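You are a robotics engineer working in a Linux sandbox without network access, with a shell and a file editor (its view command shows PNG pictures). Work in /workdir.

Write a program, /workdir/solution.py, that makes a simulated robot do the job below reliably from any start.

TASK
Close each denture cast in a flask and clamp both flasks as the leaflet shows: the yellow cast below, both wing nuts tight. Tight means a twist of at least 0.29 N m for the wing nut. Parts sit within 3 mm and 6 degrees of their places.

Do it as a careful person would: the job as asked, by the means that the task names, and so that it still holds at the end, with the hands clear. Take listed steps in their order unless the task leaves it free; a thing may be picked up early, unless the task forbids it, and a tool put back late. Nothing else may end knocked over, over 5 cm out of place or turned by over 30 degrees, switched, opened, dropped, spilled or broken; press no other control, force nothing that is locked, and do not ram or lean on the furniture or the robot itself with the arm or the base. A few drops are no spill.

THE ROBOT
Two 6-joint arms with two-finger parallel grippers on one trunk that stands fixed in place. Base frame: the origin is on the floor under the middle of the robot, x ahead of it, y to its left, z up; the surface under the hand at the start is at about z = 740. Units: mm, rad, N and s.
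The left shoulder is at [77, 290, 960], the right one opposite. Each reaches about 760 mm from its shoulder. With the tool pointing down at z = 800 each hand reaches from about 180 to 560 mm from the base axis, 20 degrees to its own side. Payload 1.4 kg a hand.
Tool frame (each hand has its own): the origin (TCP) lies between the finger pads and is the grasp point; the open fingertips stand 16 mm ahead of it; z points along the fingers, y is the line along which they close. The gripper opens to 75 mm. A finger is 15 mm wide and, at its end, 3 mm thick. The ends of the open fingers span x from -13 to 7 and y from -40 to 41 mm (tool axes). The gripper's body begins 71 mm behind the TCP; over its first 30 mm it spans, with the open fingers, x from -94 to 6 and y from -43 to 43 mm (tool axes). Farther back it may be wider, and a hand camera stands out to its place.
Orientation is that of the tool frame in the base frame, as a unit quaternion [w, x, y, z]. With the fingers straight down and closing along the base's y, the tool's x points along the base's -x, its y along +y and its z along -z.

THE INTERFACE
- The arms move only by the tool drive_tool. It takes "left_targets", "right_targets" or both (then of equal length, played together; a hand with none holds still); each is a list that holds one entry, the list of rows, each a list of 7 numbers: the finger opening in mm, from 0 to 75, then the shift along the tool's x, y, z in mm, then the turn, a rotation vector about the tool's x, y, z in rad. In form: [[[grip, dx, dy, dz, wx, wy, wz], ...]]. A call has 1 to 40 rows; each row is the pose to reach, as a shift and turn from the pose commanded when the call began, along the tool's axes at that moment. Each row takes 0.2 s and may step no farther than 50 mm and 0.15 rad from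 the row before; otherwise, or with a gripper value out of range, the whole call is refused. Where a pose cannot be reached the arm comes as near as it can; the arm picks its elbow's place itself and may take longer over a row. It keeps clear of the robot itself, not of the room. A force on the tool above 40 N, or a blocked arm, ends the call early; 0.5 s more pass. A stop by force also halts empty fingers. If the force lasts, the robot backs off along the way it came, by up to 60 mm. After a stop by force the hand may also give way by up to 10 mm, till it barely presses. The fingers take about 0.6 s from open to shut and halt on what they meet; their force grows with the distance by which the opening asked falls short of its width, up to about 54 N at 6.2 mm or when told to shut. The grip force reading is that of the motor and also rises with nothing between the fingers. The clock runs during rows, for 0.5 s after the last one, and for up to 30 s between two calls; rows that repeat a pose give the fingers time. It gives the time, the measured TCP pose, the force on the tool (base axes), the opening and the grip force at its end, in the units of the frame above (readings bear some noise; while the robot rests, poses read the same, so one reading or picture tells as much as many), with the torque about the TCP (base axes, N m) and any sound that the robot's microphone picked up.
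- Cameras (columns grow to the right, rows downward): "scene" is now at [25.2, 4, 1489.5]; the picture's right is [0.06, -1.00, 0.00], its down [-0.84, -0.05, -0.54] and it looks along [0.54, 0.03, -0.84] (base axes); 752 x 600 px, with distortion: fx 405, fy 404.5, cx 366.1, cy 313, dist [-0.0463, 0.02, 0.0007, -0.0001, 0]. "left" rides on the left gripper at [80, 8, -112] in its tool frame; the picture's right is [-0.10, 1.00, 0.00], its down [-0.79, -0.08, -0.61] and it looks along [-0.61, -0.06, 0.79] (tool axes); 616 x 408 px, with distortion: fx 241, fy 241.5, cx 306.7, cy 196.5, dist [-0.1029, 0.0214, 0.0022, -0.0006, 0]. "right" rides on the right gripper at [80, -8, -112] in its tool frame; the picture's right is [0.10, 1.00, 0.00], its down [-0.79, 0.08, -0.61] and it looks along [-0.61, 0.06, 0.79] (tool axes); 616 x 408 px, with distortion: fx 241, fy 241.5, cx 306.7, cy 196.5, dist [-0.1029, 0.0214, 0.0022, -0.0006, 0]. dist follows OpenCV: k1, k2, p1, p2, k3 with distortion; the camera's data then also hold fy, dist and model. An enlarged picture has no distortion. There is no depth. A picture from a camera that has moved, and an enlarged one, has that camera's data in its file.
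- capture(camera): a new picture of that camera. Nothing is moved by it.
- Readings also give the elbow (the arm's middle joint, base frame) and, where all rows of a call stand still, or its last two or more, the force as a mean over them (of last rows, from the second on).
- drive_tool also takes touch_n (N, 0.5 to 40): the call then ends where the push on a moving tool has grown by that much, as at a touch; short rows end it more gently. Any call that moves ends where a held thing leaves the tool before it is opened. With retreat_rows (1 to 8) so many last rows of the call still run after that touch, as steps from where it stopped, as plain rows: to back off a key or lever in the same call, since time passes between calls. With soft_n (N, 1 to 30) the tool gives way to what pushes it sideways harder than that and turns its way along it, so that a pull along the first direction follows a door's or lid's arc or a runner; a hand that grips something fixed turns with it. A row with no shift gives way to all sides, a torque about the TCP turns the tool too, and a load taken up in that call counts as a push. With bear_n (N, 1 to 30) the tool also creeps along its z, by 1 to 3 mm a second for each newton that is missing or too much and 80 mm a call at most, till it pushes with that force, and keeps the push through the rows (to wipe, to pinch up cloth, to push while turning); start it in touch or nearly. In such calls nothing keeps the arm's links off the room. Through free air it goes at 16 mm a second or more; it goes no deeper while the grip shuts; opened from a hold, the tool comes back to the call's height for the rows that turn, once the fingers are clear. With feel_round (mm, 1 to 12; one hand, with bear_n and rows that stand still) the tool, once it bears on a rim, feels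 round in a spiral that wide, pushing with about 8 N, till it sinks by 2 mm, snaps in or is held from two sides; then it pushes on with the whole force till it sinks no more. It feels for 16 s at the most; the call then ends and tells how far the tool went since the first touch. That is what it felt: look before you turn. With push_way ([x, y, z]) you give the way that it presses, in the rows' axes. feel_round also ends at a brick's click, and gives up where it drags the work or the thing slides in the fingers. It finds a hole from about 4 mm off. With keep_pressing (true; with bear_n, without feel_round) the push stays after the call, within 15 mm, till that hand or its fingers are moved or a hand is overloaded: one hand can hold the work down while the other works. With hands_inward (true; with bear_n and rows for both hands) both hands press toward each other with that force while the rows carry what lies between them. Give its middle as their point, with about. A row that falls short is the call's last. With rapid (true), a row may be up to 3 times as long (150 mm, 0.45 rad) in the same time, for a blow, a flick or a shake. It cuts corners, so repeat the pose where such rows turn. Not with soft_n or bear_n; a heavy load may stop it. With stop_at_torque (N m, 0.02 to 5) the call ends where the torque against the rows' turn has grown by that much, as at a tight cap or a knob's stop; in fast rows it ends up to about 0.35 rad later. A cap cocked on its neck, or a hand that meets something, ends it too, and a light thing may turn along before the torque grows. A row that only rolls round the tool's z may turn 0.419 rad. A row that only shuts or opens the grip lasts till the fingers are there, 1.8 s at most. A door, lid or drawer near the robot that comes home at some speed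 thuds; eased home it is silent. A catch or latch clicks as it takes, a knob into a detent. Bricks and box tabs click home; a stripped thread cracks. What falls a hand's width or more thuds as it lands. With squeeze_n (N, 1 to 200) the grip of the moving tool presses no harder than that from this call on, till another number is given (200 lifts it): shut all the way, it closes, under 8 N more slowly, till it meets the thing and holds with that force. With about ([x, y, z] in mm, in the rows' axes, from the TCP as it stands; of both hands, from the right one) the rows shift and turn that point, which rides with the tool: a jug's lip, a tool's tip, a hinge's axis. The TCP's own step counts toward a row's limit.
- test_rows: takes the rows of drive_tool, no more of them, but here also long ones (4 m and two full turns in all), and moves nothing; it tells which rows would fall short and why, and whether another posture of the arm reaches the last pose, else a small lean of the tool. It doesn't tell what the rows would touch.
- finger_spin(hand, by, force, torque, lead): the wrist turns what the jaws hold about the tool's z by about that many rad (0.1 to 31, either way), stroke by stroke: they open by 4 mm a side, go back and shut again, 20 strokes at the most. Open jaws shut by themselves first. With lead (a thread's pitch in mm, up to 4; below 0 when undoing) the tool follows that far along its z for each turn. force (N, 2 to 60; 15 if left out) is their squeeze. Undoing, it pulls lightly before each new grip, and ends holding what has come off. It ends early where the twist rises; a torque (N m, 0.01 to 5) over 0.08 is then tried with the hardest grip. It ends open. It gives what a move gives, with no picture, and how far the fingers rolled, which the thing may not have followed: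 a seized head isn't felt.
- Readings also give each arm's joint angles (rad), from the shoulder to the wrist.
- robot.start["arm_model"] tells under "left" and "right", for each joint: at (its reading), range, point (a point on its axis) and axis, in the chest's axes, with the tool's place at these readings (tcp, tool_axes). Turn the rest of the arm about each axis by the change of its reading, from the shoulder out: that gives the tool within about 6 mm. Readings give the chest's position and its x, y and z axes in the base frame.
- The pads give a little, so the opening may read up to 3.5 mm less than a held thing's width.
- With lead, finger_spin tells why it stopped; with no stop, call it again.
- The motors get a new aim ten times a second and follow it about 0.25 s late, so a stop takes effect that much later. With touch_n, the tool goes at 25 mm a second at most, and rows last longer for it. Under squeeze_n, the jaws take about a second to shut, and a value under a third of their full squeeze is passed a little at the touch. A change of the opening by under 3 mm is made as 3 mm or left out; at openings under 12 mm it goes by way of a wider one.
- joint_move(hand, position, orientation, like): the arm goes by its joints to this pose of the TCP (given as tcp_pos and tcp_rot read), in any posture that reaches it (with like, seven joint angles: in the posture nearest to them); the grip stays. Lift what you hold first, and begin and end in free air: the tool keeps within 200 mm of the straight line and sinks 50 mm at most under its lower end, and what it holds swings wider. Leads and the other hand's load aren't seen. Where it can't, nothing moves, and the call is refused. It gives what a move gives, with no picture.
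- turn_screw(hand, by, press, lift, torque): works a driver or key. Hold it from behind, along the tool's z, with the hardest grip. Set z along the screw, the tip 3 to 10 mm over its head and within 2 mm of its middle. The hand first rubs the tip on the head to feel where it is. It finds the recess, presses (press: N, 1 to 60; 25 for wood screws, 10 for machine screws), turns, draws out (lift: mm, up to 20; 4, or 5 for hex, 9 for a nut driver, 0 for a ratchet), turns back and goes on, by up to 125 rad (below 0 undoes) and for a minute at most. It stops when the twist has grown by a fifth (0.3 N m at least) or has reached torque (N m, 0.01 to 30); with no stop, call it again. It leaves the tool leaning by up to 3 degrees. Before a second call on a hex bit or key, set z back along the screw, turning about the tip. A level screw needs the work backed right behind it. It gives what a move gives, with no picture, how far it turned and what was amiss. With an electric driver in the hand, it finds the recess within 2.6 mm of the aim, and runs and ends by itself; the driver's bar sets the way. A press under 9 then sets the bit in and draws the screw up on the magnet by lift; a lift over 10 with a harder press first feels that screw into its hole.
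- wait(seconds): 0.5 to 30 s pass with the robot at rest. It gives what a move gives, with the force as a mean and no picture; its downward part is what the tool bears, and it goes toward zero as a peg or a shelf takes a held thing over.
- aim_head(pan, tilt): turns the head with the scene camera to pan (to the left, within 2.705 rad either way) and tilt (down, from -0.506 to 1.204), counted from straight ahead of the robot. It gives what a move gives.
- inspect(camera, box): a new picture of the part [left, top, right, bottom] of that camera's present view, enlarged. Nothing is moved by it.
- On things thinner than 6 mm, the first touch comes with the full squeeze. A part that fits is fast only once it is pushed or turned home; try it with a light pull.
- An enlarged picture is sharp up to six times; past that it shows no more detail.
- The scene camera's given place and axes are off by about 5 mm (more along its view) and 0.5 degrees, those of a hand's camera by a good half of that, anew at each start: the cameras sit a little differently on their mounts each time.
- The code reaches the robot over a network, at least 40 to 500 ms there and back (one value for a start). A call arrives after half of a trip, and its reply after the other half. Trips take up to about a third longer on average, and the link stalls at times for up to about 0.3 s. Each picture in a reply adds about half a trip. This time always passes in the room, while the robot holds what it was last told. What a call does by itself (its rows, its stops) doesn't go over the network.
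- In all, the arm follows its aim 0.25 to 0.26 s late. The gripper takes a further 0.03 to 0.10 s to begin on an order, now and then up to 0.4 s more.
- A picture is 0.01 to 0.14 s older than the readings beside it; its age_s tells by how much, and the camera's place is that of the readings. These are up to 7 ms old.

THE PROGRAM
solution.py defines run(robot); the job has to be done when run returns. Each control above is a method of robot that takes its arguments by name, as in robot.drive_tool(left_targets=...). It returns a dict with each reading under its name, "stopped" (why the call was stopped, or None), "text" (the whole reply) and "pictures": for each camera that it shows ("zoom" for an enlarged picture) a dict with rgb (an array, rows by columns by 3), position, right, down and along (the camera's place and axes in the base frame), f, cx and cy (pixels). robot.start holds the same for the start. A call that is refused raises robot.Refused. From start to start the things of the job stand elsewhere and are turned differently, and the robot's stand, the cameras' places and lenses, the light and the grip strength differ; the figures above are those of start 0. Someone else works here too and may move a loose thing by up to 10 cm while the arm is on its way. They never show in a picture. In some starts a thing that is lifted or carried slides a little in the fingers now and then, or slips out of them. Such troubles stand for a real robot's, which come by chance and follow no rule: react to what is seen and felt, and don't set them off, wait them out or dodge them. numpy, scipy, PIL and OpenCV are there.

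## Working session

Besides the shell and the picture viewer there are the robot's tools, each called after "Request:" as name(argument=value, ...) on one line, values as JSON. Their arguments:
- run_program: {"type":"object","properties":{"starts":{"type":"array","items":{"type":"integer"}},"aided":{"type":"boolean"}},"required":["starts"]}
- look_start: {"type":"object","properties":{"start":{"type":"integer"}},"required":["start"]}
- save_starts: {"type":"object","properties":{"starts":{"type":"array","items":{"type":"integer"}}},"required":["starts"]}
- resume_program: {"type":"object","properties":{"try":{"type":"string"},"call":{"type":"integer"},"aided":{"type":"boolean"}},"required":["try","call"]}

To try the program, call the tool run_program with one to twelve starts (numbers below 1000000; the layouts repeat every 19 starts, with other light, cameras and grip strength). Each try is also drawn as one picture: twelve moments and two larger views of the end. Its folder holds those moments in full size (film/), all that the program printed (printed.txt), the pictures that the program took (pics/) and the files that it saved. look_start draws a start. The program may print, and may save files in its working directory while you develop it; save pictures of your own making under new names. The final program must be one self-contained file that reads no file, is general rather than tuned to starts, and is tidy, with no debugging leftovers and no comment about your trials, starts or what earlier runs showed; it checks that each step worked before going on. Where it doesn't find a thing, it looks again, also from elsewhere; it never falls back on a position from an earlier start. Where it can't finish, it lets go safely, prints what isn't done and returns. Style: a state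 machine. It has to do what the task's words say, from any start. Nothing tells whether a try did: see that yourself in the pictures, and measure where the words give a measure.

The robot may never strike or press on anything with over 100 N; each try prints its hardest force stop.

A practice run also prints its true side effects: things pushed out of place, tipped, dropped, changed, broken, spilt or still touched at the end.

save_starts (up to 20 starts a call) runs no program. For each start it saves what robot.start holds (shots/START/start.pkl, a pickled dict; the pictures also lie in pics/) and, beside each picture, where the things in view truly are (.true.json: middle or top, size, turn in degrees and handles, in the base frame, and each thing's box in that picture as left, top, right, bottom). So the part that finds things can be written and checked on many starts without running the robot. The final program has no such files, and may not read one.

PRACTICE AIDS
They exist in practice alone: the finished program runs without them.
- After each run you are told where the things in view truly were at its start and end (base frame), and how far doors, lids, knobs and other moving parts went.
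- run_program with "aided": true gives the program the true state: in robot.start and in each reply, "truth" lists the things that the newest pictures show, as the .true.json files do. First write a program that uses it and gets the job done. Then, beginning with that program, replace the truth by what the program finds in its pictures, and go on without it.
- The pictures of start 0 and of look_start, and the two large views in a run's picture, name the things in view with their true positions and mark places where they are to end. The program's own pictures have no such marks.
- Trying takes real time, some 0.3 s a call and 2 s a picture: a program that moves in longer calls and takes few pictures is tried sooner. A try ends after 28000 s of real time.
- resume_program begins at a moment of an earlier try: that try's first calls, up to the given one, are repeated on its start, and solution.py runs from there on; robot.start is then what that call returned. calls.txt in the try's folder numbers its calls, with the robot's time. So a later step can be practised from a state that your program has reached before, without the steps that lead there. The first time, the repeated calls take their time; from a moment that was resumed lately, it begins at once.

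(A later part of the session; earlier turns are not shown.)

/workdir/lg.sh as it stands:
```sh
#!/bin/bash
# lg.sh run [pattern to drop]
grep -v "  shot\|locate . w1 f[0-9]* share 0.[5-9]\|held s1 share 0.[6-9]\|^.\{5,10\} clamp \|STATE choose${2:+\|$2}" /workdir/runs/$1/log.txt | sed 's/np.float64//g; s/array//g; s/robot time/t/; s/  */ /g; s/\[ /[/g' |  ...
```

```bash
cd /workdir; for s in 77 82; do grep -h "turn \|wound\|regrip\|STOPPED" runs/040_start$s/log.txt | tail -42 | sed 's/  */ /g; s/\[ /[/g' | cut -c1-150; echo; done
```

```text
2529 c709 wound 182 twist -0.03 height 3.68
2538 c714 regrip 18.9 [0.1 -0.2 -0.4 0.1 0.1 0.1]
2550 c715 turn -19 [-5.8 -4.1 4.9 -8.4 6.1 12.5] [4.2 1.9 3.1] [3.0 -6.0 7.0] 18.9
2562 c716 turn -100 [2.8 -4.7 6.3 -12.2 0.6 12.2] [2.9 -0.4 0.5] [14.0 -15.0 11.0] 18.9
2569 c718 wound 181 twist 0.02 height 2.88
2577 c722 regrip 18.9 [0.0 -0.2 -0.2 0.0 0.1 0.1]
2589 c723 turn -19 [-6.3 -4.7 6.1 -6.1 7.4 9.2] [3.0 0.5 0.6] [11.0 -7.0 10.0] 18.9
2600 c724 turn -100 [3.0 2.1 -2.9 -2.8 2.0 14.7] [3.7 0.6 0.0] [10.0 -22.0 9.0] 18.9
2607 c726 wound 181 twist 0.0 height 2.1
2615 c731 regrip 18.9 [-0.1 -0.1 0.3 -0.1 -0.0 -0.2]
2628 c732 turn -18 [-7.1 -2.0 0.0 -2.4 8.5 6.5] [5.7 2.2 3.0] [9.0 2.0 9.0] 18.9
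2639 c733 turn -100 [1.4 -3.5 1.5 -7.1 1.6 14.4] [3.2 0.3 1.6] [10.0 -14.0 7.0] 18.9
2645 c735 wound 182 twist -0.02 height 1.45
2656 c740 regrip 18.9 [0.2 -0.5 -0.7 -0.3 -0.3 -0.4]
2667 c741 turn -18 [-5.3 -5.1 9.7 -7.3 8.2 5.6] [4.1 2.5 1.4] [-2.0 -4.0 7.0] 18.5
2680 c742 turn -68 [-2.1 -3.2 6.7 -7.7 2.5 6.0] [4.5 2.5 1.4] [4.0 -6.0 13.0] 18.5
2692 c743 turn -100 [6.6 1.7 -1.1 -4.8 -1.7 9.9] [4.1 0.7 0.8] [1.0 -7.0 9.0] 18.5
2698 c745 wound 182 twist 0.0 height 0.82
2706 c749 regrip 18.9 [-0.1 0.4 -0.6 -0.1 0.0 0.2]
2720 c750 turn 33 [-3.6 12.0 -11.6 13.7 2.6 8.8] [-5.3 -4.4 -0.2] [0.0 -20.0 11.0] 18.5
2735 c751 turn -17 [-3.3 -0.3 1.2 -4.5 1.7 12.3] [4.2 3.5 0.9] [-8.0 -3.0 9.0] 18.5
2753 c752 turn -67 [-2.7 2.0 -2.8 -2.7 0.6 15.9] [4.7 2.9 2.7] [-20.0 -3.0 12.0] 17.8
2769 c753 turn -100 [5.2 -3.4 4.1 -11.0 -3.6 19.0] [4.5 1.1 1.8] [-17.0 -2.0 22.0] 17.8
2776 c755 wound 183 twist 0.13 height 0.04
2788 c762 regrip 18.9 [-1.3 0.5 -0.2 0.3 0.4 0.2]
2798 c763 turn -97 [-3.8 -2.2 4.4 -10.2 7.8 20.3] [3.9 2.8 2.1] [-2.0 -1.0 28.0] 18.9
2805 c764 turn -100 [3.6 -2.6 4.5 -11.5 7.5 19.8] [5.5 2.2 1.6] [-5.0 4.0 24.0] 18.9
2812 c766 wound 21 twist 0.15 height 0.21
2822 c771 regrip 18.9 [-0.4 0.0 -0.2 -0.2 -0.2 -0.5]
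2834 c772 turn 62 [-0.1 6.3 -4.3 9.5 -5.4 16.9] [-2.9 -3.4 0.0] [-4.0 -10.0 23.0] 17.8
2844 c773 turn 44 [1.0 3.9 -1.4 6.2 -2.1 28.4] [-1.6 -3.5 -0.2] [-24.0 -1.0 28.0] 17.8
2855 c774 turn 29 [5.2 1.9 1.1 6.1 -2.3 71.8] [-3.0 -3.3 0.7] [-20.0 -31.0 80.0] 17.8
2862 c776 wound 51 twist 0.71 height -0.1
2885 c788 regrip 18.5 [0.2 -0.3 -0.5 0.3 0.1 -0.1]
2896 c789 turn -16 [-0.9 -0.9 1.2 -6.1 -10.2 14.3] [4.9 -3.1 1.6] [15.0 13.0 21.0] 17.8
2907 c790 turn -34 [11.4 -4.1 4.3 -14.5 -23.9 65.2] [5.3 -2.4 1.4] [10.0 37.0 76.0] 17.8
2917 c792 wound 32 twist 0.68 height -0.31
2940 c804 regrip 18.9 [-0.1 -0.4 -1.5 -0.4 0.3 -0.1]
2949 c805 turn 47 [-7.0 14.8 -12.9 15.7 9.5 14.0] [-4.2 -4.0 0.2] [3.0 -14.0 13.0] 18.5
2959 c806 turn 35 [-6.5 10.0 -6.5 7.9 6.7 2.6] [-3.5 -2.2 -0.2] [-2.0 -16.0 7.0] 17.8
2971 c807 turn 16 [17.6 14.2 -10.6 27.7 -5.1 164.6] [-5.6 -5.3 0.6] [-3.0 -70.0 173.0] 19.6
2978 c809 wound 38 twist 1.64 height 0.21

2580 c756 turn -100 [-5.4 2.4 2.6 -7.2 8.9 17.5] [0.7 2.3 0.8] [9.0 -26.0 11.0] 18.6
2585 c758 wound 182 twist 0.03 height 2.21
2593 c762 regrip 18.6 [0.5 -0.7 -1.0 -0.0 0.3 -0.1]
2604 c763 turn -19 [-5.9 -1.8 9.8 -7.1 7.1 8.1] [2.7 3.2 0.9] [1.0 -10.0 8.0] 18.6
2614 c764 turn -100 [-4.6 -3.3 12.5 -15.8 7.1 15.8] [1.8 2.1 0.7] [4.0 -19.0 12.0] 18.6
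2618 c766 wound 181 twist 0.04 height 1.45
2629 c770 regrip 18.6 [0.4 -0.6 -1.3 -0.0 0.2 -0.1]
2641 c771 turn 32 [-3.6 12.6 -11.2 14.6 -6.4 2.0] [-4.2 -2.6 -0.1] [-3.0 -8.0 12.0] 18.6
2654 c772 turn -18 [-4.4 8.7 -5.3 6.8 7.2 5.5] [4.9 3.1 1.5] [-1.0 14.0 9.0] 18.6
2667 c773 turn -68 [-3.7 4.4 0.1 -1.8 6.2 11.1] [2.6 1.6 0.1] [11.0 -12.0 13.0] 18.6
2680 c774 turn -100 [3.8 6.0 -1.5 -2.8 3.5 18.2] [2.3 -0.4 0.3] [23.0 -24.0 16.0] 18.6
2685 c776 wound 182 twist 0.08 height 0.72
2692 c781 regrip 18.6 [0.0 -0.4 -0.4 -0.7 0.2 0.2]
2705 c782 turn 32 [-2.7 4.8 -3.1 7.0 -7.0 11.6] [-3.9 -3.7 0.2] [9.0 13.0 19.0] 18.6
2718 c783 turn 13 [-1.5 6.6 -5.0 8.2 -5.9 10.7] [-4.5 -2.3 -0.6] [1.0 9.0 19.0] 18.6
2729 c784 turn -7 [-3.3 -3.6 8.1 -6.5 2.9 12.0] [4.6 3.5 1.8] [-8.0 1.0 16.0] 18.6
2744 c785 turn -57 [-1.6 -0.6 3.8 -7.1 1.6 23.9] [3.3 2.6 1.1] [-7.0 -28.0 20.0] 17.6
2757 c786 turn -76 [-1.0 -3.9 7.7 -9.7 -1.1 11.0] [5.4 3.6 2.5] [-32.0 13.0 25.0] 17.6
2767 c787 turn -93 [-0.4 -0.0 2.4 -6.0 -2.9 12.6] [5.1 3.0 1.4] [-29.0 17.0 28.0] 17.6
2776 c788 turn -100 [5.3 -4.0 7.4 -11.3 -2.6 15.2] [5.0 2.3 1.7] [-35.0 6.0 24.0] 17.6
2782 c790 wound 182 twist 0.15 height 0.1
2797 c797 regrip 18.6 [-0.6 -0.2 -1.3 0.0 0.2 0.0]
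2807 c798 turn -96 [-2.8 -0.6 5.7 -10.8 2.4 7.6] [4.3 2.2 0.9] [-10.0 5.0 10.0] 18.4
2815 c799 turn -100 [2.3 -0.8 5.5 -6.1 1.1 -8.1] [4.4 0.6 0.2] [1.0 2.0 9.0] 17.8
2822 c801 wound 22 twist 0.01 height 0.25
2831 c807 regrip 18.6 [-0.2 0.0 -0.3 -0.1 0.2 0.0]
2842 c808 STOPPED stopped in row 9 (right hand): the torque grew by the amount asked; the commanded pose is now the measured one [171.4, 547.7, 1026.4
2878 c826 regrip 18.6 [-0.4 0.6 0.1 0.0 -0.1 0.2]
2886 c827 turn 86 [-0.3 1.1 -0.0 4.7 -6.9 22.7] [-2.8 -1.6 -0.2] [-4.0 7.0 24.0] 18.6
2895 c828 turn 75 [-3.6 1.3 -0.7 3.0 -6.3 0.7] [-2.5 -1.7 -0.9] [-21.0 20.0 1.0] 17.8
2906 c829 turn 56 [12.5 -5.4 13.0 18.9 -20.8 161.2] [-5.3 -4.6 0.1] [41.0 -48.0 171.0] 19.8
2914 c831 wound 38 twist 1.62 height 0.18
2940 c847 regrip 18.6 [0.9 -0.2 0.5 0.2 0.1 0.3]
2947 c848 turn -3 [-3.8 0.1 -3.9 -3.1 4.5 18.9] [4.3 -2.8 1.2] [-10.0 13.0 24.0] 18.6
2957 c849 turn -18 [2.2 0.5 -4.9 -2.6 -5.8 48.3] [1.8 -0.4 0.5] [-12.0 6.0 55.0] 17.6
2966 c850 turn -26 [11.2 1.7 -7.4 -3.4 -19.2 81.9] [5.3 -3.4 3.2] [-6.0 46.0 92.0] 17.8
2973 c852 wound 31 twist 0.83 height -0.22
2996 c864 regrip 18.6 [-1.1 0.2 0.3 0.2 -0.2 0.2]
3003 c865 turn 86 [-1.2 -0.4 0.4 2.9 -8.7 12.7] [-2.3 -3.3 0.4] [4.0 2.0 18.0] 18.6
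3012 c866 turn 75 [-3.4 1.4 -1.8 4.5 -10.6 1.5] [-2.9 -2.8 -0.4] [-13.0 20.0 1.0] 17.8
3023 c867 turn 56 [11.5 5.3 -2.2 33.5 -26.2 147.0] [-7.5 -6.4 0.0] [43.0 -52.0 164.0] 20.2
3031 c869 wound 38 twist 1.55 height 0.12
```

```bash
cd /workdir; ./lg.sh 040_start80 'locate\|held s\|  f [lr]' > /tmp/l80.txt; n=$(grep -n "no clear way" /tmp/l80.txt | head -1 | cut -d: -f1); sed -n "$((n-14)),$((n+62))p" /tmp/l80.txt
```

```text
 94 c8 STATE take t 6.6
 131 c17 at grasp [-0.6 -0.6 -0.8 -0.2 -0.9 0.2]
 133 c18 gripped plate 47.8 of 48 force 56.1
 137 c20 STATE set_down t 48.0
 203 c28 MOVE ('bottom', 'left', (2.1), 'p', 0, ([355.0, 35.0]), ([391.0, 311.0]))
 203 c28 STATE take t 73.5
 224 c35 at grasp [-0.2 -0.6 -1.1 -0.1 -0.2 0.1]
 225 c36 gripped bottom 7.2 of 7.1 force 56.7
 230 c38 STATE set_down t 97.5
 264 c45 MOVE ('spring', 'right', (2.2), 'p', 0, ([444.0, -51.0]), ([450.0, -290.0]))
 264 c45 STATE take t 113.6
 291 c53 at grasp [-0.1 0.7 0.5 -0.0 0.2 -0.1]
 293 c54 gripped spring 19.0 of 20.6 force 20.1
 298 c56 STATE set_down t 142.8
 351 c56 TROUBLE Trouble('no clear way for the arm')
 351 c56 STATE recover t 142.8
 351 c56 STATE put_aside t 142.8
 396 c63 STATE survey t 177.0
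 410 c68 survey missing []
 418 c68 MOVE ('spring', 'right', (3.1), 'p', 0, ([420.0, -51.0]), ([390.0, -290.0]))
 418 c68 STATE take t 186.0
 435 c74 at grasp [-0.1 0.4 -0.6 -0.0 -0.1 0.1]
 437 c75 gripped spring 20.2 of 20.6 force 21.7
 441 c77 STATE set_down t 210.3
 501 c77 TROUBLE Trouble('no clear way for the arm')
 501 c77 STATE recover t 210.3
 501 c77 STATE put_aside t 210.3
 553 c86 STATE survey t 247.4
 565 c91 survey missing []
 570 c91 MOVE ('spring', 'right', (4.1), 'p', 0, ([390.0, -52.0]), ([390.0, -290.0]))
 570 c91 STATE take t 255.8
 587 c97 at grasp [0.4 -0.2 1.6 -0.2 0.2 0.3]
 589 c98 gripped spring 19.9 of 20.6 force 21.6
 593 c100 STATE set_down t 280.3
 628 c100 TROUBLE Trouble('no clear way for the arm')
 628 c100 STATE recover t 280.3
 628 c100 STATE put_aside t 280.3
 667 c107 STATE survey t 312.4
 679 c112 survey missing []
 686 c112 MOVE ('spring', 'right', (5.1), 'p', 0, ([358.0, -53.0]), ([390.0, -290.0]))
 686 c112 STATE take t 321.4
 706 c119 at grasp [0.2 0.6 0.3 0.2 0.4 -0.1]
 708 c120 gripped spring 19.0 of 20.6 force 22.4
 712 c122 STATE set_down t 347.7
 753 c122 TROUBLE Trouble('no clear way for the arm')
 753 c122 STATE recover t 347.7
 753 c122 STATE put_aside t 347.7
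 793 c130 STATE survey t 380.9
 803 c134 survey missing []
 809 c134 MOVE ('spring', 'right', (6.1), 'p', 0, ([360.0, -82.0]), ([390.0, -290.0]))
 809 c134 STATE take t 388.5
 826 c141 at grasp [0.4 0.3 0.0 -0.2 -0.3 0.1]
 828 c142 gripped spring 19.9 of 20.6 force 21.2
 832 c144 STATE set_down t 414.8
 866 c144 TROUBLE Trouble('no clear way for the arm')
 866 c144 STATE recover t 414.8
 866 c144 STATE put_aside t 414.8
 903 c151 STATE survey t 446.2
 913 c156 survey missing []
 920 c156 MOVE ('spring', 'right', (7.1), 'p', 0, ([361.0, -21.0]), ([390.0, -290.0]))
 920 c156 STATE take t 455.2
 936 c163 at grasp [1.0 0.1 -0.5 0.4 0.2 0.1]
 938 c164 gripped spring 19.0 of 20.6 force 21.8
 941 c166 STATE set_down t 481.1
 971 c166 TROUBLE Trouble('no clear way for the arm')
 971 c166 STATE recover t 481.1
 971 c166 STATE put_aside t 481.1
1011 c173 STATE survey t 513.2
1021 c177 survey missing []
1025 c177 MOVE ('spring', 'right', (8.1), 'p', 0, ([389.0, -21.0]), ([390.0, -290.0]))
1025 c177 STATE take t 521.0
1040 c184 at grasp [-1.3 0.0 -0.7 -0.1 -0.1 -0.1]
1042 c185 gripped spring 19.9 of 20.6 force 21.0
1045 c187 STATE set_down t 545.7
1075 c187 TROUBLE Trouble('no clear way for the arm')
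1075 c187 STATE recover t 545.7
1075 c187 STATE put_aside t 545.7
```

```bash
cd /workdir; ./lg.sh 040_start88 'held s\|  f [lr]' > /tmp/l88.txt; n=$(grep -n "plate is not where" /tmp/l88.txt | head -1 | cut -d: -f1); sed -n "$((n-10)),$((n+80))p" /tmp/l88.txt
```

```text
1238 c366 STATE leave t 776.5
1245 c369 STATE check t 780.9
1246 c370 judge s1.2 share 0.85 seen 165 [-0.1 0.1 -0.4 1.1 -1.1 0.0]
1246 c370 SITS lid [0.9 0.2 -0.2 0.3 -0.8 -0.2] [345.5 -0.8 861.6] None
1246 c370 MOVE ('plate', 'left', (3.6), 'p', 10, ([418.0, 249.0]), True)
1246 c370 STATE take t 780.9
1259 c375 locate l w1 f376 share 0.00 seen 88 [0.0 0.0 -0.0 -0.0 0.0 -0.0]
1259 c375 locate l w3 f376 share 0.11 seen 87 [2.1 4.4 -0.7 -0.1 -0.0 -0.1]
1259 c375 locate l w9 f376 share 0.12 seen 86 [2.2 4.7 -0.8 -0.1 -0.0 -0.1]
1301 c376 sought [((0.13), 'plate', ([434.7, 239.4, 744.9]), 0), ((0.13), 'plate', ([424.7, 263.0, 770.2]), 47), ((0.2), 'plate', ([702.2, 297.6, 744.9]), 0), ((0.31), 'plate', ([643.0, 295.
1301 c376 TROUBLE Trouble('the plate is not where it was')
1301 c376 STATE recover t 795.7
1301 c376 STATE survey t 795.7
1319 c380 survey missing []
1321 c380 MOVE ('plate', 'left', (3.5), 'p', 10, ([432.0, 183.0]), True)
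1321 c380 STATE take t 815.8
1355 c382 sought [((0.31), 'plate', ([432.7, 182.9, 744.9]), 0), ((0.27), 'plate', ([424.6, 188.4, 768.3]), 11), ((0.04), 'plate', ([702.8, -361.6, 744.9]), 0), ((0.29), 'plate', ([620.6, -2
1355 c382 TROUBLE Trouble('the plate has been moved')
1355 c382 STATE recover t 824.0
1355 c382 STATE survey t 824.0
1378 c386 survey missing []
1380 c386 MOVE ('plate', 'left', (3.5), 'p', 10, ([432.0, 183.0]), True)
1380 c386 STATE take t 842.9
1407 c388 sought [((0.31), 'plate', ([432.9, 182.9, 744.9]), 0), ((0.24), 'plate', ([414.2, 191.3, 762.4]), 12), ((0.13), 'plate', ([704.4, -344.1, 744.9]), 0), ((0.24), 'plate', ([580.2, -1
1407 c388 TROUBLE Trouble('the plate has been moved')
1407 c388 STATE recover t 851.3
1407 c388 STATE survey t 851.3
1426 c392 survey missing []
1428 c392 MOVE ('plate', 'left', (3.5), 'p', 10, ([432.0, 183.0]), True)
1428 c392 STATE take t 869.3
1456 c394 sought [((0.31), 'plate', ([432.9, 183.3, 744.9]), 0), ((0.24), 'plate', ([429.0, 184.0, 754.4]), 16), ((0.16), 'plate', ([699.4, -349.9, 744.9]), 0), ((0.25), 'plate', ([619.5, -2
1456 c394 TROUBLE Trouble('the plate has been moved')
1456 c394 STATE recover t 877.5
1456 c394 STATE survey t 877.5
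1478 c398 survey missing []
1480 c398 MOVE ('plate', 'left', (3.5), 'p', 10, ([432.0, 183.0]), True)
1480 c398 STATE take t 895.6
1509 c400 sought [((0.28), 'plate', ([432.8, 183.1, 744.9]), 0), ((0.25), 'plate', ([427.3, 183.9, 759.1]), 15), ((0.26), 'plate', ([698.9, 74.3, 744.9]), 0), ((0.3), 'plate', ([643.5, 89.3,
1509 c400 TROUBLE Trouble('the plate has been moved')
1509 c400 STATE recover t 903.8
1509 c400 STATE survey t 903.8
1531 c404 survey missing []
1531 c404 MOVE ('plate', 'left', (3.5), 'p', 10, ([432.0, 183.0]), True)
1531 c404 STATE take t 923.0
1556 c406 sought [((0.3), 'plate', ([433.0, 183.0, 744.9]), 0), ((0.26), 'plate', ([428.5, 183.8, 755.9]), 15), ((0.17), 'plate', ([701.2, -338.9, 744.9]), 0), ((0.24), 'plate', ([596.2, -16
1556 c406 TROUBLE Trouble('the plate has been moved')
1556 c406 STATE recover t 930.8
1556 c406 STATE survey t 930.8
1572 c410 survey missing []
1573 c410 MOVE ('plate', 'left', (3.5), 'p', 10, ([432.0, 183.0]), True)
1573 c410 STATE take t 947.8
1593 c412 sought [((0.3), 'plate', ([433.0, 183.3, 744.9]), 0), ((0.28), 'plate', ([430.6, 183.5, 750.5]), 5), ((0.16), 'plate', ([702.4, -339.6, 744.9]), 0), ((0.26), 'plate', ([618.1, -201
1593 c412 TROUBLE Trouble('the plate has been moved')
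1593 c412 STATE recover t 955.8
1593 c412 STATE survey t 955.8
1610 c416 survey missing []
1611 c416 MOVE ('plate', 'left', (3.5), 'p', 10, ([432.0, 183.0]), True)
1611 c416 STATE take t 973.1
1634 c418 sought [((0.3), 'plate', ([432.8, 183.1, 744.9]), 0), ((0.27), 'plate', ([427.7, 189.0, 763.4]), 13), ((0.06), 'plate', ([702.6, -359.4, 744.9]), 0), ((0.27), 'plate', ([624.2, -21
1634 c418 TROUBLE Trouble('the plate has been moved')
1634 c418 STATE recover t 981.0
1634 c418 STATE survey t 981.0
1650 c422 survey missing []
1652 c422 MOVE ('plate', 'left', (3.5), 'p', 10, ([432.0, 183.0]), True)
1652 c422 STATE take t 999.1
1672 c424 sought [((0.3), 'plate', ([432.9, 183.0, 744.9]), 0), ((0.25), 'plate', ([416.7, 191.5, 769.6]), 34), ((0.09), 'plate', ([690.8, -350.9, 745.0]), 0), ((0.27), 'plate', ([623.3, -21
1672 c424 TROUBLE Trouble('the plate has been moved')
1672 c424 STATE recover t 1007.3
1672 c424 STATE survey t 1007.3
1689 c428 survey missing []
1689 c428 MOVE ('plate', 'left', (3.5), 'p', 10, ([432.0, 183.0]), True)
1689 c428 STATE take t 1024.5
1702 c435 at grasp [-0.2 0.1 -0.6 0.1 0.2 0.2]
1704 c436 gripped plate 47.9 of 48 force 60.1
1707 c438 STATE put_on t 1044.5
1729 c443 overlook [0.3 -0.3 -0.0 0.0 0.0 -0.0] ((0.5983633282236496), (587.2604523688453)) ((0.8790554116949327), (122.20432997976386))
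1729 c443 line up [0.2 1.5 0.3 -0.9 -1.0 0.2] step [0.0 0.0 3.5 0.0 6.4 2.4]
1734 c446 overlook [0.3 -1.0 -0.0 0.1 0.0 -0.1] ((0.5885076551152917), (587.2529679389118)) ((0.8620869326276265), (120.92295078986317))
1734 c446 line up [0.3 -1.6 0.8 -1.0 -0.9 0.1] step [0.0 0.0 -6.1 0.0 -4.2 0.0]
1739 c449 overlook [0.2 -0.3 -0.1 0.0 0.0 -0.0] ((0.5905985013709761), (589.7658584141573)) ((0.8873204270723999), (120.18856794922525))
1739 c449 line up [-0.6 -0.3 -0.9 -0.9 -0.7 0.1] step [0.0 0.0 0.0 0.0 -2.8 2.8]
1743 c452 overlook [0.1 -0.1 -0.1 0.0 0.0 -0.0] ((0.600114362865058), (588.8871879138521)) ((0.8836000870322855), (120.93629948783519))
1743 c452 line up [-0.5 -0.1 -1.0 -0.8 -0.7 -0.1] step [0.0 0.0 0.0 0.0 0.0 0.0]
1751 c454 sink 55.43 27.03 [-2.1 -1.3 28.4 0.5 0.6 -0.2] [1.7 -0.7 -3.4]
1754 c455 sink 28.4 22.35 [-2.9 -1.8 6.0 0.4 0.1 -0.4] [1.3 -0.1 -4.1]
1757 c456 sink 6.05 6.64 [-3.0 -2.0 -0.6 0.2 0.0 -0.4] [1.7 -0.3 -0.3]
1757 c456 lowered [3.0 2.0 0.6 -0.2 -0.0 0.4] [1.7 -0.3 -0.3]
1761 c458 overlook [0.1 -0.2 -0.2 -0.1 0.0 0.0] ((0.6027374026215725), (433.75676272169477)) ((0.7150489004186579), (109.53749520743942))
1761 c458 seen [0.8 0.1 0.1 0.6 0.0 0.4] None
1761 c458 STATE leave t 1072.0
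1770 c461 STATE check t 1078.0
```

```bash
cd /workdir; grep -n "c38[0-2] \|c37[3-6] " runs/040_start88/log.txt | cut -c1-170; cat dev/v.py
```

```text
709:1256 c373   locate l w1 f241 share 0.75 seen 617 [-0.3  0.1  0.9  0.0  0.0  0.0]
710:1256 c373   shot 176 around
711:1258 c374   f l n8 [ 2.0  6.6 -7.0  6.6 -3.3  0.3] mm [ 0.1  0.1 -0.9] None [ 0.1 -0.6  0.0]
712:1259 c375   locate l w1 f376 share 0.00 seen 88 [ 0.0  0.0 -0.0 -0.0  0.0 -0.0]
713:1259 c375   locate l w3 f376 share 0.11 seen 87 [ 2.1  4.4 -0.7 -0.1 -0.0 -0.1]
714:1259 c375   locate l w9 f376 share 0.12 seen 86 [ 2.2  4.7 -0.8 -0.1 -0.0 -0.1]
715:1259 c375   shot 177 at
716:1261 c376   locate l w1 f241 share 0.73 seen 379 [ 0.4 -0.3  0.5  0.0  0.0  0.1]
717:1301 c376 sought [(np.float64(0.13), 'plate', array([434.7, 239.4, 744.9]), 0), (np.float64(0.13), 'plate', array([424.7, 263.0, 770.2]), 47), (np.float64(0.2), 'plat
718:1301 c376   shot 178 around
719:1301 c376 TROUBLE Trouble('the plate is not where it was')
720:1301 c376 STATE recover robot time 795.7
721:1301 c376 STATE survey robot time 795.7
723:1319 c380   shot 179 survey
724:1319 c380   shot 180 survey
725:1319 c380   shot 181 survey
726:1319 c380 survey missing []
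727:1319 c380 STATE choose robot time 815.8
728:1319 c380 clamp [346.0  -0.9] -92.28 reach 370.92
729:1321 c380 MOVE ('plate', 'left', np.float64(3.5), 'p', 10, array([432.0, 183.0]), True)
730:1321 c380 STATE take robot time 815.8
731:1325 c381   f l n18 [-1.7 -5.3  4.4 -5.5 -6.1 -1.8] mm [-0.0 -1.7  0.9] None [0.5 0.2 0.0]
732:1327 c382   locate l w1 f241 share 0.73 seen 530 [-0.1  0.3  0.4 -0.0  0.0 -0.1]
733:1355 c382 sought [(np.float64(0.31), 'plate', array([432.7, 182.9, 744.9]), 0), (np.float64(0.27), 'plate', array([424.6, 188.4, 768.3]), 11), (np.float64(0.04), 'pla
734:1355 c382   shot 182 around
735:1355 c382 TROUBLE Trouble('the plate has been moved')
736:1355 c382 STATE recover robot time 824.0
737:1355 c382 STATE survey robot time 824.0
# v.py run n1 n2 ... : overlay shots
from see import *
from dbg import draw,sheet
import pickle,sys
def loadshot(run,n):
    jpg,f,c,T,bs,truth=pickle.load(open(f'/workdir/runs/{run}/s{int(n):03d}.pkl','rb'))
    v=View.__new__(View);v.rgb=cv2.imdecode(jpg,1).astype(np.float32);v.f,v.centre=f,c;v.size=np.array(v.rgb.shape[1::-1]);v.camera=Frame(T);v.bench=np.array(BENCH);v.pyramid={}
    B=[Body(k,T,FINGERS[1 if s else -1] if k=='finger' else PALM if k=='palm' else None) for k,T,s in bs]
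    return v,B,truth
if __name__=='__main__':
    run=sys.argv[1];ims=[]
    for n in sys.argv[2:]:
        raw=n.endswith('r');v,B,_=loadshot(run,n.rstrip('r'))
        im=draw(v,[] if raw else [b for b in B if b.kind!='palm'],2,False,B);cv2.putText(im,n,(5,40),0,1.5,(255,0,0),3);ims.append(im)
    k=len(ims);cols=1 if k==1 else 2 if k<=4 else 3
    sheet(ims,cols,*((1100,800) if k==1 else (640,460) if k<=4 else (460,340)))
```

```bash
cd /workdir/dev; cat vis.py
```

```text
from parts import *
# ---------------------------------------------------------------- fitting shapes to pictures

# Brightness and two colour contrasts, from relative changes of red, green and blue.
CONTRAST = np.array([[0.35, 0.45, 0.2], [1.2, 0.0, -1.2], [-0.9, 1.8, -0.9]]).T


class Frame:
    """A pose, and the bodies that move with it."""

    def __init__(self, T, riders=()):
        self.T, self.riders = T, list(riders)

    def move(self, T):
        for rider in self.riders:
            rider.move(T @ inv(self.T) @ rider.T)
        self.T = T


class Body(Frame):
    """A shape at a pose, the grasps that have failed on it there, and where it has been set down before."""

    def __init__(self, kind, T, shape=None):
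        super().__init__(T)
        self.kind, self.shape = kind, shape or SHAPES[kind]
        self.botched, self.places = [], []

    @property
    def middle(self):
        return apply(self.T, self.shape.middle)

    @property
    def cloud(self):
        return apply(self.T, self.shape.cloud)


def stated_pose(picture):
    u, _, v = np.linalg.svd(np.column_stack([picture['right'], picture['down'], picture['along']]))
    return pose(u @ v, picture['position'])


class View:
    """A picture free of distortion, from a camera frame with x right, y down and z along."""

    def __init__(self, picture, camera=None):
        self.f, self.centre = picture['f'], np.array([picture['cx'], picture['cy']])
        rgb = picture['rgb']
        if picture.get('dist') is not None:
            lens = np.array([[self.f, 0, self.centre[0]], [0, picture['fy'], self.centre[1]], [0, 0, 1]])
            ideal = lens.copy()
            ideal[1, 1] = self.f
            rgb = cv2.undistort(rgb, lens, np.asarray(picture['dist']), None, ideal)
        self.rgb = cv2.GaussianBlur(rgb.astype(np.float32), (0, 0), 0.7)
        self.size = np.array(rgb.shape[1::-1])
        self.camera = camera or Frame(stated_pose(picture))
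        self.bench, self.pyramid = np.array(BENCH), {}

    @property
    def T(self):
        return self.camera.T

    def gradients(self, scale):
        """The contrasts across columns and across rows, in the picture shrunk by that scale."""
        if scale not in self.pyramid:
            small = cv2.resize(self.rgb, None, fx=1 / scale, fy=1 / scale, interpolation=cv2.INTER_AREA)
            small = np.pad(cv2.GaussianBlur(small, (0, 0), 0.6), ((1, 1), (1, 1), (0, 0)), 'edge')
            self.pyramid[scale] = np.stack([contrast(small[1:-1, 2:], small[1:-1, :-2]),
                                            contrast(small[2:, 1:-1], small[:-2, 1:-1])], 2).astype(np.float32)
        return self.pyramid[scale]

    def pixels(self, local):
        return self.centre + self.f * local[..., :2] / np.maximum(local[..., 2:], 1.0)

    def project(self, points):
        return self.pixels(apply(inv(self.T), points))

    def rays(self, pixels):
        xy = (np.asarray(pixels, float) - self.centre) / self.f
        return np.concatenate([xy, np.ones(xy.shape[:-1] + (1,))], -1)

    def on_level(self, pixels, z):
        rays = self.rays(pixels) @ self.T[:3, :3].T
        return self.T[:3, 3] + rays * ((z - self.T[2, 3]) / np.minimum(rays[..., 2:], -1e-3))

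    def sample(self, pixels):
        grid = pixels.astype(np.float32)
        return cv2.remap(self.rgb, grid[..., 0], grid[..., 1], cv2.INTER_LINEAR, borderMode=cv2.BORDER_REPLICATE)

    def shows(self, pixels, border=4):
        return ((pixels > border) & (pixels < self.size - border - 1)).all(-1)


def shaded(body):
    upward = body.shape.normals @ body.T[2, :3]
    light = np.where(upward > 0, 0.55 + 0.45 * upward, 0.55 + 0.2 * upward)[:, None]
    colours = body.shape.colours
    peak = colours.max(1, keepdims=True)
    return peak * light * (colours / peak) ** (1.2 - 0.2 * light)


def trace(view, bodies, pixels):
    """Depth and colour of the nearest face at each pixel; the bench where there is none."""
    rays = view.rays(pixels).astype(np.float32)
    nearness, colour = np.zeros(len(rays)), np.tile(np.array(BENCH, float) * 0.9, (len(rays), 1))
    to_camera = inv(view.T)
    for body in bodies:
        T = to_camera @ body.T
        middle = apply(T, body.shape.middle)
        near = np.flatnonzero(norm(np.cross(unit(rays), middle), axis=1) < body.shape.radius)
        if not len(near):
            continue
        faces, normals = apply(T, body.shape.faces), body.shape.normals @ T[:3, :3].T
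        offset = (faces[:, 0] * normals).sum(1)
        front = np.flatnonzero(offset < -1e-6)
        if not len(front):
            continue
        faces = faces[front]
        walls = np.cross(faces, np.roll(faces, -1, 1) - faces).astype(np.float32)
        some = rays[near]
        inside = some @ walls[:, 0].T <= 1e-3
        for k in range(1, 4):
            inside &= some @ walls[:, k].T <= 1e-3
        inverse = (some @ (normals[front] / offset[front, None]).astype(np.float32).T) * inside
        face = inverse.argmax(1)
        best = inverse[np.arange(len(near)), face]
        nearer = best > nearness[near]
        nearness[near[nearer]] = best[nearer]
        colour[near[nearer]] = shaded(body)[front[face[nearer]]]
    return 1 / np.maximum(nearness, 1e-9), colour


def contrast(a, b):
    return (2 * (a - b) / (a + b + 30)) @ CONTRAST


class Edges:
    """The points of a body's edges that a view should show, and the contrast across each."""

    def __init__(self, view, body, others=(), most=600):
        shape, T = body.shape, inv(view.T) @ body.T
        facing = ((inv(T)[:3, 3] - shape.faces[:, 0]) * shape.normals).sum(1) > 0
        a, b = facing[shape.between].T
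        local = apply(T, shape.points)
        pixels = view.pixels(local)
        index = np.flatnonzero(np.where(shape.crease, a | b, a != b) & (local[:, 2] > 25) & view.shows(pixels))
        if len(index) > most:
            index = index[np.linspace(0, len(index) - 1, most).astype(int)]
        local, pixels = local[index], pixels[index]
        along = view.pixels(local + shape.ways[index] @ T[:3, :3].T) - pixels
        across = unit(along[:, ::-1] * [1, -1])
        depth, colour = trace(view, [body] + [other for other in others if other is not body],
                              np.vstack([pixels + across, pixels - across]))
        n = len(index)
        slack = 1.5 + 5 * local[:, 2] / view.f
        expected = contrast(colour[:n], colour[n:])
        seen = (abs(np.minimum(depth[:n], depth[n:]) - local[:, 2]) < slack) & (norm(expected, axis=1) > 0.12)
        self.view, self.body = view, body
        self.index, self.across, self.expected = index[seen], across[seen], expected[seen]
        self.points = shape.points[self.index]
        stretch = norm(along, axis=1) * local[:, 2] / view.f
        boldness = np.clip(norm(expected, axis=1) / 0.4, 0.3, 1)
        self.weights = (shape.weights[index] * np.minimum(stretch, 1) * boldness)[seen]

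    def __len__(self):
        return len(self.index)

    def pixels(self):
        return self.view.project(apply(self.body.T, self.points))

    def profile(self, reach, stride=1.0):
        """How well, and how steeply, the picture shows each edge at offsets across it."""
        offsets = np.arange(-reach - 1, reach + 2) * stride
        line = self.pixels()[:, None] + offsets[None, :, None] * self.across[:, None]
        along = self.across[:, None, ::-1] * [1.5, -1.5]
        rgb = (self.view.sample(line - along) + self.view.sample(line) + self.view.sample(line + along)) / 3
        seen = contrast(rgb[:, 2:], rgb[:, :-2])
        quality, match = self.agreement(seen)
        return quality, match * (rgb[:, 2:] + rgb[:, :-2]).sum(2)

    def agreement(self, seen):
        size = norm(self.expected, axis=1)[:, None].astype(np.float32)
        match = np.einsum('nkc,nc->nk', seen, self.expected.astype(np.float32)) / size
        miss = np.sqrt(np.maximum(np.einsum('nkc,nkc->nk', seen, seen) - match ** 2, 0))
        good = np.maximum(match - 0.5 * miss, 0)
        return good / (good + 0.04 + 0.1 * size), match

    def motion(self, owner):
        """How each pixel moves with a step of the body or of the camera."""
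        world, pixels = apply(self.body.T, self.points), self.pixels()
        steps = np.eye(6) * np.array([1, 1, 1, 0.01, 0.01, 0.01]) * (-1 if owner is self.view.camera else 1)
        moved = [world + step[:3] + np.cross(step[3:], world - owner.T[:3, 3]) for step in steps]
        return np.stack([(self.view.project(points) - pixels) / abs(step.sum())
                         for points, step in zip(moved, steps)], 2)

    def score(self, pixels, scale):
        """The summed match of the edges for each of many placings (points x placings x 2)."""
        field = self.view.gradients(scale)
        cells = np.clip((pixels + 0.5) / scale, 0, np.array(field.shape[1::-1]) - 1).astype(int)
        both = field[cells[..., 1], cells[..., 0]]
        seen = np.einsum('nkac,na->nkc', both, self.across.astype(np.float32))
        return self.weights @ self.agreement(seen)[0]

    def find(self, reach):
        """Looks for each edge within reach pixels; sets found (pixels), offset and quality."""
        quality, slope = self.profile(reach + 1)
        peak = (slope[:, 1:-1] >= slope[:, :-2]) & (slope[:, 1:-1] > slope[:, 2:])
        offsets = np.arange(-reach, reach + 1)
        best = (quality[:, 1:-1] * peak * np.exp(-0.5 * (offsets / reach) ** 2)).argmax(1)
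        rows = np.arange(len(best))
        a, b, c = slope[rows, best], slope[rows, best + 1], slope[rows, best + 2]
        self.offset = offsets[best] + np.clip(0.5 * (a - c) / np.minimum(a - 2 * b + c, -1e-6), -0.5, 0.5)
        self.quality = np.clip(2.5 * quality[rows, best + 1] - 0.3, 0, 1) * peak[rows, best]
        self.found = self.pixels() + self.offset[:, None] * self.across

    def slopes(self, owners):
        """The edges' misses in pixels, and their change with a step of each owner that moves them."""
        view, world = self.view, apply(self.body.T, self.points)
        local = apply(inv(view.T), world)
        miss = ((view.pixels(local) - self.found) * self.across).sum(1)
        sideways = view.f * self.across / local[:, 2:]
        pull = np.column_stack([sideways, -(sideways * local[:, :2]).sum(1) / local[:, 2]]) @ view.T[:3, :3].T
        return miss, {owner: np.hstack([pull, np.cross(world - owner.T[:3, 3], pull)]) * (-1 if owner is view.camera else 1)
                      for owner in owners if owner in (self.body, view.camera) or self.body in owner.riders}

    def support(self, within=1.5):
        """The share of the edges that the picture shows where they should be."""
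        if len(self) < 3:
            return 0.0
        self.find(3)
        hit = self.quality * np.exp(-0.5 * (self.offset / within) ** 2)
        return float(hit @ self.weights / self.weights.sum())


def information(spread):
    """From the spreads of x, y, z (mm) and of the turns about them (degrees)."""
    return np.diag(1 / (np.array(spread, float) * [1, 1, 1, rad(1), rad(1), rad(1)]) ** 2)


def refine(pairs, priors, scene, reaches=(6, 3, 3), most=400):
    """Fits the poses of the bodies and cameras in priors {owner: (pose, information)} to the pictures.

    Returns the information of the fit, in the order of priors.
    """
    slot = {owner: slice(6 * k, 6 * k + 6) for k, owner in enumerate(priors)}
    for reach in reaches:
        groups = [edges for edges in (Edges(view, body, scene, most) for view, body in pairs) if len(edges) > 2]
        for edges in groups:
            edges.find(reach)
        for tolerance in (reach / 2, reach / 3, reach / 4):
            H, g = np.zeros((6 * len(slot),) * 2), np.zeros(6 * len(slot))
            for owner, (T, info) in priors.items():
                H[slot[owner], slot[owner]] += info
                g[slot[owner]] += info @ gap(owner.T, T)
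            for edges in groups:
                miss, slopes = edges.slopes(priors)
                weight = 0.3 * edges.quality * edges.weights / (1 + (miss / tolerance) ** 2)
                for owner, J in slopes.items():
                    g[slot[owner]] += J.T @ (weight * miss)
                    for other, K in slopes.items():
                        H[slot[owner], slot[other]] += J.T @ (weight[:, None] * K)
            step = -np.linalg.solve(H, g)
            for owner in priors:
                owner.move(nudged(owner.T, step[slot[owner]]))
    return H


def sweep(pairs, owner, info, scene, tries=1200, most=160):
    """Moves a body or camera to the best match of edges within its spread, coarse to fine."""
    share = max(30, most // len(pairs))
    groups = [edges for edges in (Edges(view, body, scene, 2 * share) for view, body in pairs) if len(edges) > 2]
    if not groups:
        return 0.0
    motions = [edges.motion(owner) for edges in groups]
    starts = [edges.pixels() for edges in groups]
    J = np.concatenate(motions).reshape(-1, 6)
    effect = J.T @ J / len(J)
    blur = math.sqrt(np.trace(effect @ np.linalg.inv(info)))
    scale = int(2 ** np.clip(round(math.log2(max(blur, 1) / 4)), 0, 3))
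    chance = np.random.default_rng(0)
    steps = chance.standard_normal((tries, 6)) @ np.linalg.cholesky(np.linalg.inv(info)).T
    steps[0] = 0
    total = sum(edges.weights.sum() for edges in groups)
    for fineness in [scale] + [scale >> k for k in range(4) if scale >> k] + [0.5]:
        score = sum(edges.score(start[:, None] + (motion @ steps.T).transpose(0, 2, 1), max(fineness, 1))
                    for edges, start, motion in zip(groups, starts, motions)) / total
        score -= 0.004 * ((steps @ info) * steps).sum(1)
        best = steps[np.argsort(-score)[:12]]
        jitter = np.linalg.cholesky(np.linalg.inv(2 * info + effect / (0.6 * fineness) ** 2)).T
        steps = np.vstack([best, np.repeat(best, 30, 0) + chance.standard_normal((360, 6)) @ jitter])
    owner.move(nudged(owner.T, best[0]))
    return float(score.max())


def best_of(fits, owners, good, enough):
    """Goes through ever wider fits (share, result) till one is good.

    Leaves the owners at the best fit and returns its result; None, with the owners put back, if it isn't enough.
    """
    def restore(poses):
        for owner, T in zip(owners, poses):
            owner.move(T)

    before = [owner.T for owner in owners]
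    best = (enough, before, None)
    for rank, (share, result) in enumerate(fits):
        if share - 0.04 * rank > best[0]:
            best = (share - 0.04 * rank, [owner.T for owner in owners], result)
        if share > good:
            break
        restore(before)
    restore(best[1])
    return best[2]


def support(pairs, scene):
    """The share of the visible edges that are where they should be, and how many are visible."""
    groups = [Edges(view, body, scene) for view, body in pairs]
    total = sum(edges.weights.sum() for edges in groups)
    return sum(edges.support() * edges.weights.sum() for edges in groups) / max(total, 1e-6), total
```

```bash
cd /workdir/dev; cat see.py
```

```text
from room import *
# ---------------------------------------------------------------- finding parts on the table

CELL = 2.5
GRID = np.stack(np.meshgrid(np.arange(150, 900, CELL), np.arange(-800, 650, CELL), indexing='ij'), -1)
WITHIN_REACH = np.min([norm(GRID - (60, 300 * side), axis=2) for side in (1, -1)], 0) < 780
MAIN_COLOUR = {'clamp': SLATE, 'bottom': BRASS, 'ring': BRASS, 'lid': BRASS, 'yellow cast': GUM, 'blue cast': GUM,
               'plate': STEEL, 'yoke': RED, 'spring': GREEN, 'nut': (110, 110, 113)}
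# The turn after which a part looks the same again.
PERIOD = {'plate': math.pi, 'yoke': math.pi, 'nut': math.pi, 'spring': 1e-3}
# The tilts, in degrees, at which a part may come to rest after a fall: on its side, or leaning on something.
TILTS = {'clamp': (), 'nut': (), 'spring': (90,)}
LEANING = (14, 28, 45)
ON_TABLE = (0.1, 0.05, 0.05)


def disc(radius):
    n = 2 * int(radius / CELL) + 1
    return cv2.getStructuringElement(cv2.MORPH_ELLIPSE, (n, n))


def cell_of(xy):
    return tuple(np.clip(np.round((np.asarray(xy)[..., :2] - GRID[0, 0]) / CELL).astype(int), 0,
                         np.array(GRID.shape[:2]) - 1).T)


def from_above(views, known=()):
    """The table as seen from above, relative to the bench's colour; NaN where hidden or known."""
    points = np.dstack([GRID, np.full(GRID.shape[:2], TABLE + 10)])
    above, nearest = np.full(points.shape, np.nan), np.full(GRID.shape[:2], np.inf)
    for view in views:
        pixels = view.project(points)
        seen = view.shows(pixels.reshape(-1, 2)).reshape(nearest.shape)
        rgb = view.sample(pixels)
        some = rgb[seen & WITHIN_REACH]
        if len(some) < 200:
            continue
        low, high = np.percentile(some.min(1), (60, 90))
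        view.bench = np.median(some[(some.min(1) >= low) & (some.min(1) <= high)], 0)
        rgb /= view.bench
        light = cv2.morphologyEx(cv2.medianBlur(rgb.min(2) * seen, 5), cv2.MORPH_CLOSE, np.ones((41, 41)))
        rgb /= np.clip(cv2.blur(light, (15, 15)), 0.7, 1.2)[..., None]
        off_centre = np.where(seen, abs(pixels / view.size - 0.5).max(2), np.inf)
        better = off_centre < nearest
        above[better], nearest[better] = rgb[better], off_centre[better]
    covered = np.zeros(nearest.shape, np.uint8)
    for body in known:
        cloud = body.cloud[body.cloud[:, 2] < views[0].T[2, 3] - 60]
        covered[cell_of(views[0].on_level(views[0].project(cloud), TABLE + 10))] = 1
    above[ndimage.binary_fill_holes(cv2.dilate(covered, disc(9)))] = np.nan
    return above


def unlike_bench(above):
    return np.clip(norm(contrast(200 * above, np.full(3, 200.0)), axis=2) / 0.12 - 0.5, 0, 1)


def candidates(above, kind):
    """Places where the part's colour shows with bare bench around it, the best first."""
    shape = SHAPES[kind]
    tint = contrast(200 * above, np.array(MAIN_COLOUR[kind]) * 0.9)
    hue = norm(contrast(np.array(MAIN_COLOUR[kind]), np.array(BENCH))[1:])
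    unlike = np.nan_to_num(unlike_bench(above), nan=0.15)
    like = np.nan_to_num(np.exp(-norm(tint / (0.6, 0.2 + 0.6 * hue, 0.2 + 0.3 * hue), axis=2) ** 2)) * unlike
    half = shape.high[:2] - shape.middle[:2] + (0, 5)
    span = CELL * np.arange(-int(half.max() / CELL) - 12, int(half.max() / CELL) + 13)
    offsets = np.stack(np.meshgrid(span, span, indexing='ij'), -1)
    response = np.zeros(like.shape)
    for yaw in np.arange(0, math.pi, rad(15 if half[0] > 60 else 180)):
        beyond = norm(np.maximum(abs(offsets @ rot_z(yaw)[:2, :2]) - half + 10, 0), axis=2) - 10
        inner, outer = (beyond < 0) * 1.0, (abs(beyond - 20) < 8) * 1.0
        response = np.maximum(response, cv2.filter2D(like, -1, inner / inner.sum())
                              * (1 - 1.3 * cv2.filter2D(unlike, -1, outer / outer.sum())))
    response = ndimage.gaussian_filter(response, 2)
    peaks = (response == ndimage.maximum_filter(response, int(1.5 * half[0] / CELL))) & (response > 0.04) & WITHIN_REACH
    return GRID[peaks][np.argsort(-response[peaks])]


def best_view(views, point):
    return min(views, key=lambda view: abs(view.project(point) / view.size - 0.5).max())


def filling(view, body, others):
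    """The share of a body's area that shows in its colours."""
    pixels = view.project(body.cloud[::1 + len(body.shape.cloud) // 400])
    _, colour = trace(view, [body, *others], pixels)
    seen = view.sample(pixels[None])[0] / view.bench * BENCH
    hue = norm(contrast(colour, np.array(BENCH))[:, 1:], axis=1)[:, None]
    tolerance = (0.2, 0.1, 0.1) + 0.4 * hue + (colour.max(1, keepdims=True) < 140) * (0.3, 0, 0)
    return float(np.mean(np.exp(-norm(contrast(seen, colour) / tolerance, axis=1) ** 2) * view.shows(pixels)))


def levelled(T, z=TABLE):
    return flat(T[0, 3], T[1, 3], yaw_of(T), z)


def resting(shape, R, xy):
    """The pose at which a shape with the attitude R touches the table, its middle over xy."""
    return pose(R, (*xy - R[:2] @ shape.middle, TABLE - (shape.hull.corners @ R[2]).min()))


def lay_flat(body, slack):
    """Lays a part on the table, upright or on its side, if it is no farther than the slack from that."""
    excess = wrap(tilt_of(body.T), math.pi / 2)
    T = resting(body.shape, rot(excess * unit(np.cross(body.T[:3, 2], UP))) @ body.T[:3, :3], body.middle[:2])
    near = max(abs(excess) * body.shape.radius, body.T[2, 3] - T[2, 3]) < slack
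    if near:
        body.move(T)
    return near


def attitudes(kind, fallen):
    """The orientations in which a part is looked for; of a lying spring's ends, the near one counts as its top."""
    for tilt in np.radians([0, *(TILTS.get(kind, LEANING) if fallen else ())]):
        for way in np.linspace(0, 2 * math.pi, 1 + int(24 * math.sin(tilt)), endpoint=False):
            for yaw in np.arange(0, PERIOD.get(kind, 2 * math.pi), rad(12 if SHAPES[kind].radius < 70 else 6)):
                if not (kind == 'spring' and tilt and math.cos(way) > 0):
                    yield rot_z(way) @ rot_y(tilt) @ rot_z(yaw - way)


def match(view, kind, xy, others, fallen):
    """The best fit of a part near a place, with the share of its edges that show."""
    shape, leaning = FROM_AFAR[kind], fallen and kind not in TILTS
    grain = norm(view.T[:3, 3] - (*xy, TABLE)) / view.f
    scale = int(2 ** np.clip(round(math.log2(min(4.0, shape.radius / 10) / grain)), 0, 3))
    steps = np.arange(-24, 25, 3.0) if fallen else np.arange(-16, 17, 3.0)
    steps = np.stack(np.meshgrid(steps, steps, 0), -1).reshape(-1, 3)

    def in_line(R, point):
        height = apply(resting(shape, R, xy), shape.middle)[2]
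        return resting(shape, R, view.on_level(view.project(point), height)[:2])

    def fit(body):
        pairs, seed = [(view, body)], body.T
        if leaning:
            sweep(pairs, body, information((4, 4, 7, 6, 6, 6)), others)
            refine(pairs, {body: (seed, information([9] * 6))}, others, (4, 3, 2))
        else:
            sweep(pairs, body, information((2, 2, *ON_TABLE, 5)), others, 200)
            refine(pairs, {body: (body.T, information((5, 5, 3, 0.1, 0.1, 5)))}, others, (3, 2))
        share, seen = support(pairs, others)
        return share * seen / (seen + 3) * math.sqrt(filling(view, body, others)) * (body.cloud[:, 2].min() > TABLE - 9), body

    found = []
    for R in attitudes(kind, fallen):
        body = Body(kind, in_line(R, (*xy, TABLE + shape.middle[2])), shape)
        edges = Edges(view, body, others if fallen else (), 150)
        if len(edges) > 8:
            score = edges.score(view.project(apply(body.T, edges.points)[:, None] + steps), scale)
            body.move(shift(*steps[score.argmax()]) @ body.T)
            found.append((score.max() / (edges.weights.sum() + 3), body))
    for count in (12, 4, 2) if fallen else (4,):
        found = [fit(body) for _, body in sorted(found, key=lambda item: -item[0])[:count]]
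    share, body = max(found, key=lambda item: item[0], default=(0, None))
    return share, body and Body(kind, body.T if leaning else in_line(body.T[:3, :3], body.middle))


def overlap(body, others):
    return any(body.shape.hull.distance(apply(inv(body.T), other.cloud)) < -4 for other in others)


def search(views, kinds, known, fallen=False):
    """Finds parts of these kinds, one for each entry, apart from the known ones: upright, or however they lie."""
    above = from_above(views, known)
    fits = []
    for kind in dict.fromkeys(kinds):
        rivals = sum(MAIN_COLOUR[other] == MAIN_COLOUR[kind] for other in kinds)
        for xy in candidates(above, kind)[:rivals + (1 if fallen else 3)]:
            view = best_view(views, np.array([*xy, TABLE]))
            fits.append(match(view, kind, xy, known, False))
            if fallen and fits[-1][0] < 0.7:
                share, body = match(view, kind, xy, known, True)
                fits.append((share - 0.05, body))
    found, wanted = [], list(kinds)
    for share, body in sorted(fits, key=lambda fit: -fit[0]):
        if body: body.share = share  #DBG
        if share > 0.42 and body.kind in wanted and not overlap(body, [*known, *found]):
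            wanted.remove(body.kind)
            found.append(body)
    search.fits = fits  #DBG
    return found


def tidy_up(views, bodies):
    """Fits the head camera and the parts together, with the parts flat on the table."""
    camera = views[0].camera
    priors = {body: (levelled(body.T), information((20, 20, *ON_TABLE, 10))) for body in bodies}
    priors[camera] = (camera.T, information((3, 3, 7, 0.5, 0.5, 0.3)))
    refine([(best_view(views, body.middle), body) for body in bodies], priors, bodies, (3, 3, 2))
    for body in bodies:
        body.move(levelled(body.T))


def chart(views, bodies):
    """How far each cell lies within the free table, and points on what else stands there."""
    above = from_above(views, bodies)
    unlike = unlike_bench(above)
    bare, marked = cv2.morphologyEx(np.uint8(unlike < 0.3), cv2.MORPH_OPEN, disc(20)), np.uint8(unlike > 0.6)
    for body in bodies:
        centre = tuple(int(k) for k in cell_of(body.middle)[::-1])
        cv2.circle(bare, centre, int(0.5 * body.shape.radius / CELL), 1, -1)
        cv2.circle(marked, centre, int(40 / CELL), 0, -1)
    labels, _ = ndimage.label(cv2.dilate(bare, disc(30)))
    bare &= labels == np.bincount(labels[bare > 0]).argmax()
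    table = cv2.fillConvexPoly(np.zeros_like(bare), cv2.convexHull(cv2.findNonZero(bare)), 1)
    marked = cv2.morphologyEx(marked & cv2.erode(table, disc(12)), cv2.MORPH_CLOSE, np.ones((15, 15)))
    marked = cv2.morphologyEx(marked, cv2.MORPH_OPEN, np.ones((9, 25)))
    labels, count = ndimage.label(cv2.dilate(marked, disc(45)))
    for label in range(1, count + 1):
        cv2.fillConvexPoly(marked, cv2.convexHull(cv2.findNonZero(marked & (labels == label))), 1)
    rim = GRID[(marked > cv2.erode(marked, disc(3))) & (GRID[..., 0] > 500)]
    rim = thinned(level(rim, 0), 12)[:, :2]
    eye = views[0].T[:2, 3]
    leaning = [level(rim + 0.2 * z * unit(rim - eye), TABLE + z) for z in range(0, 280, 14)]
    return CELL * ndimage.distance_transform_edt(np.pad(table & ~marked, 1))[1:-1, 1:-1], np.vstack(leaning)
```

```bash
cd /workdir/dev; python3 v.py 040_start88 176r 177r 182r 182
```

```text
(no output)
```

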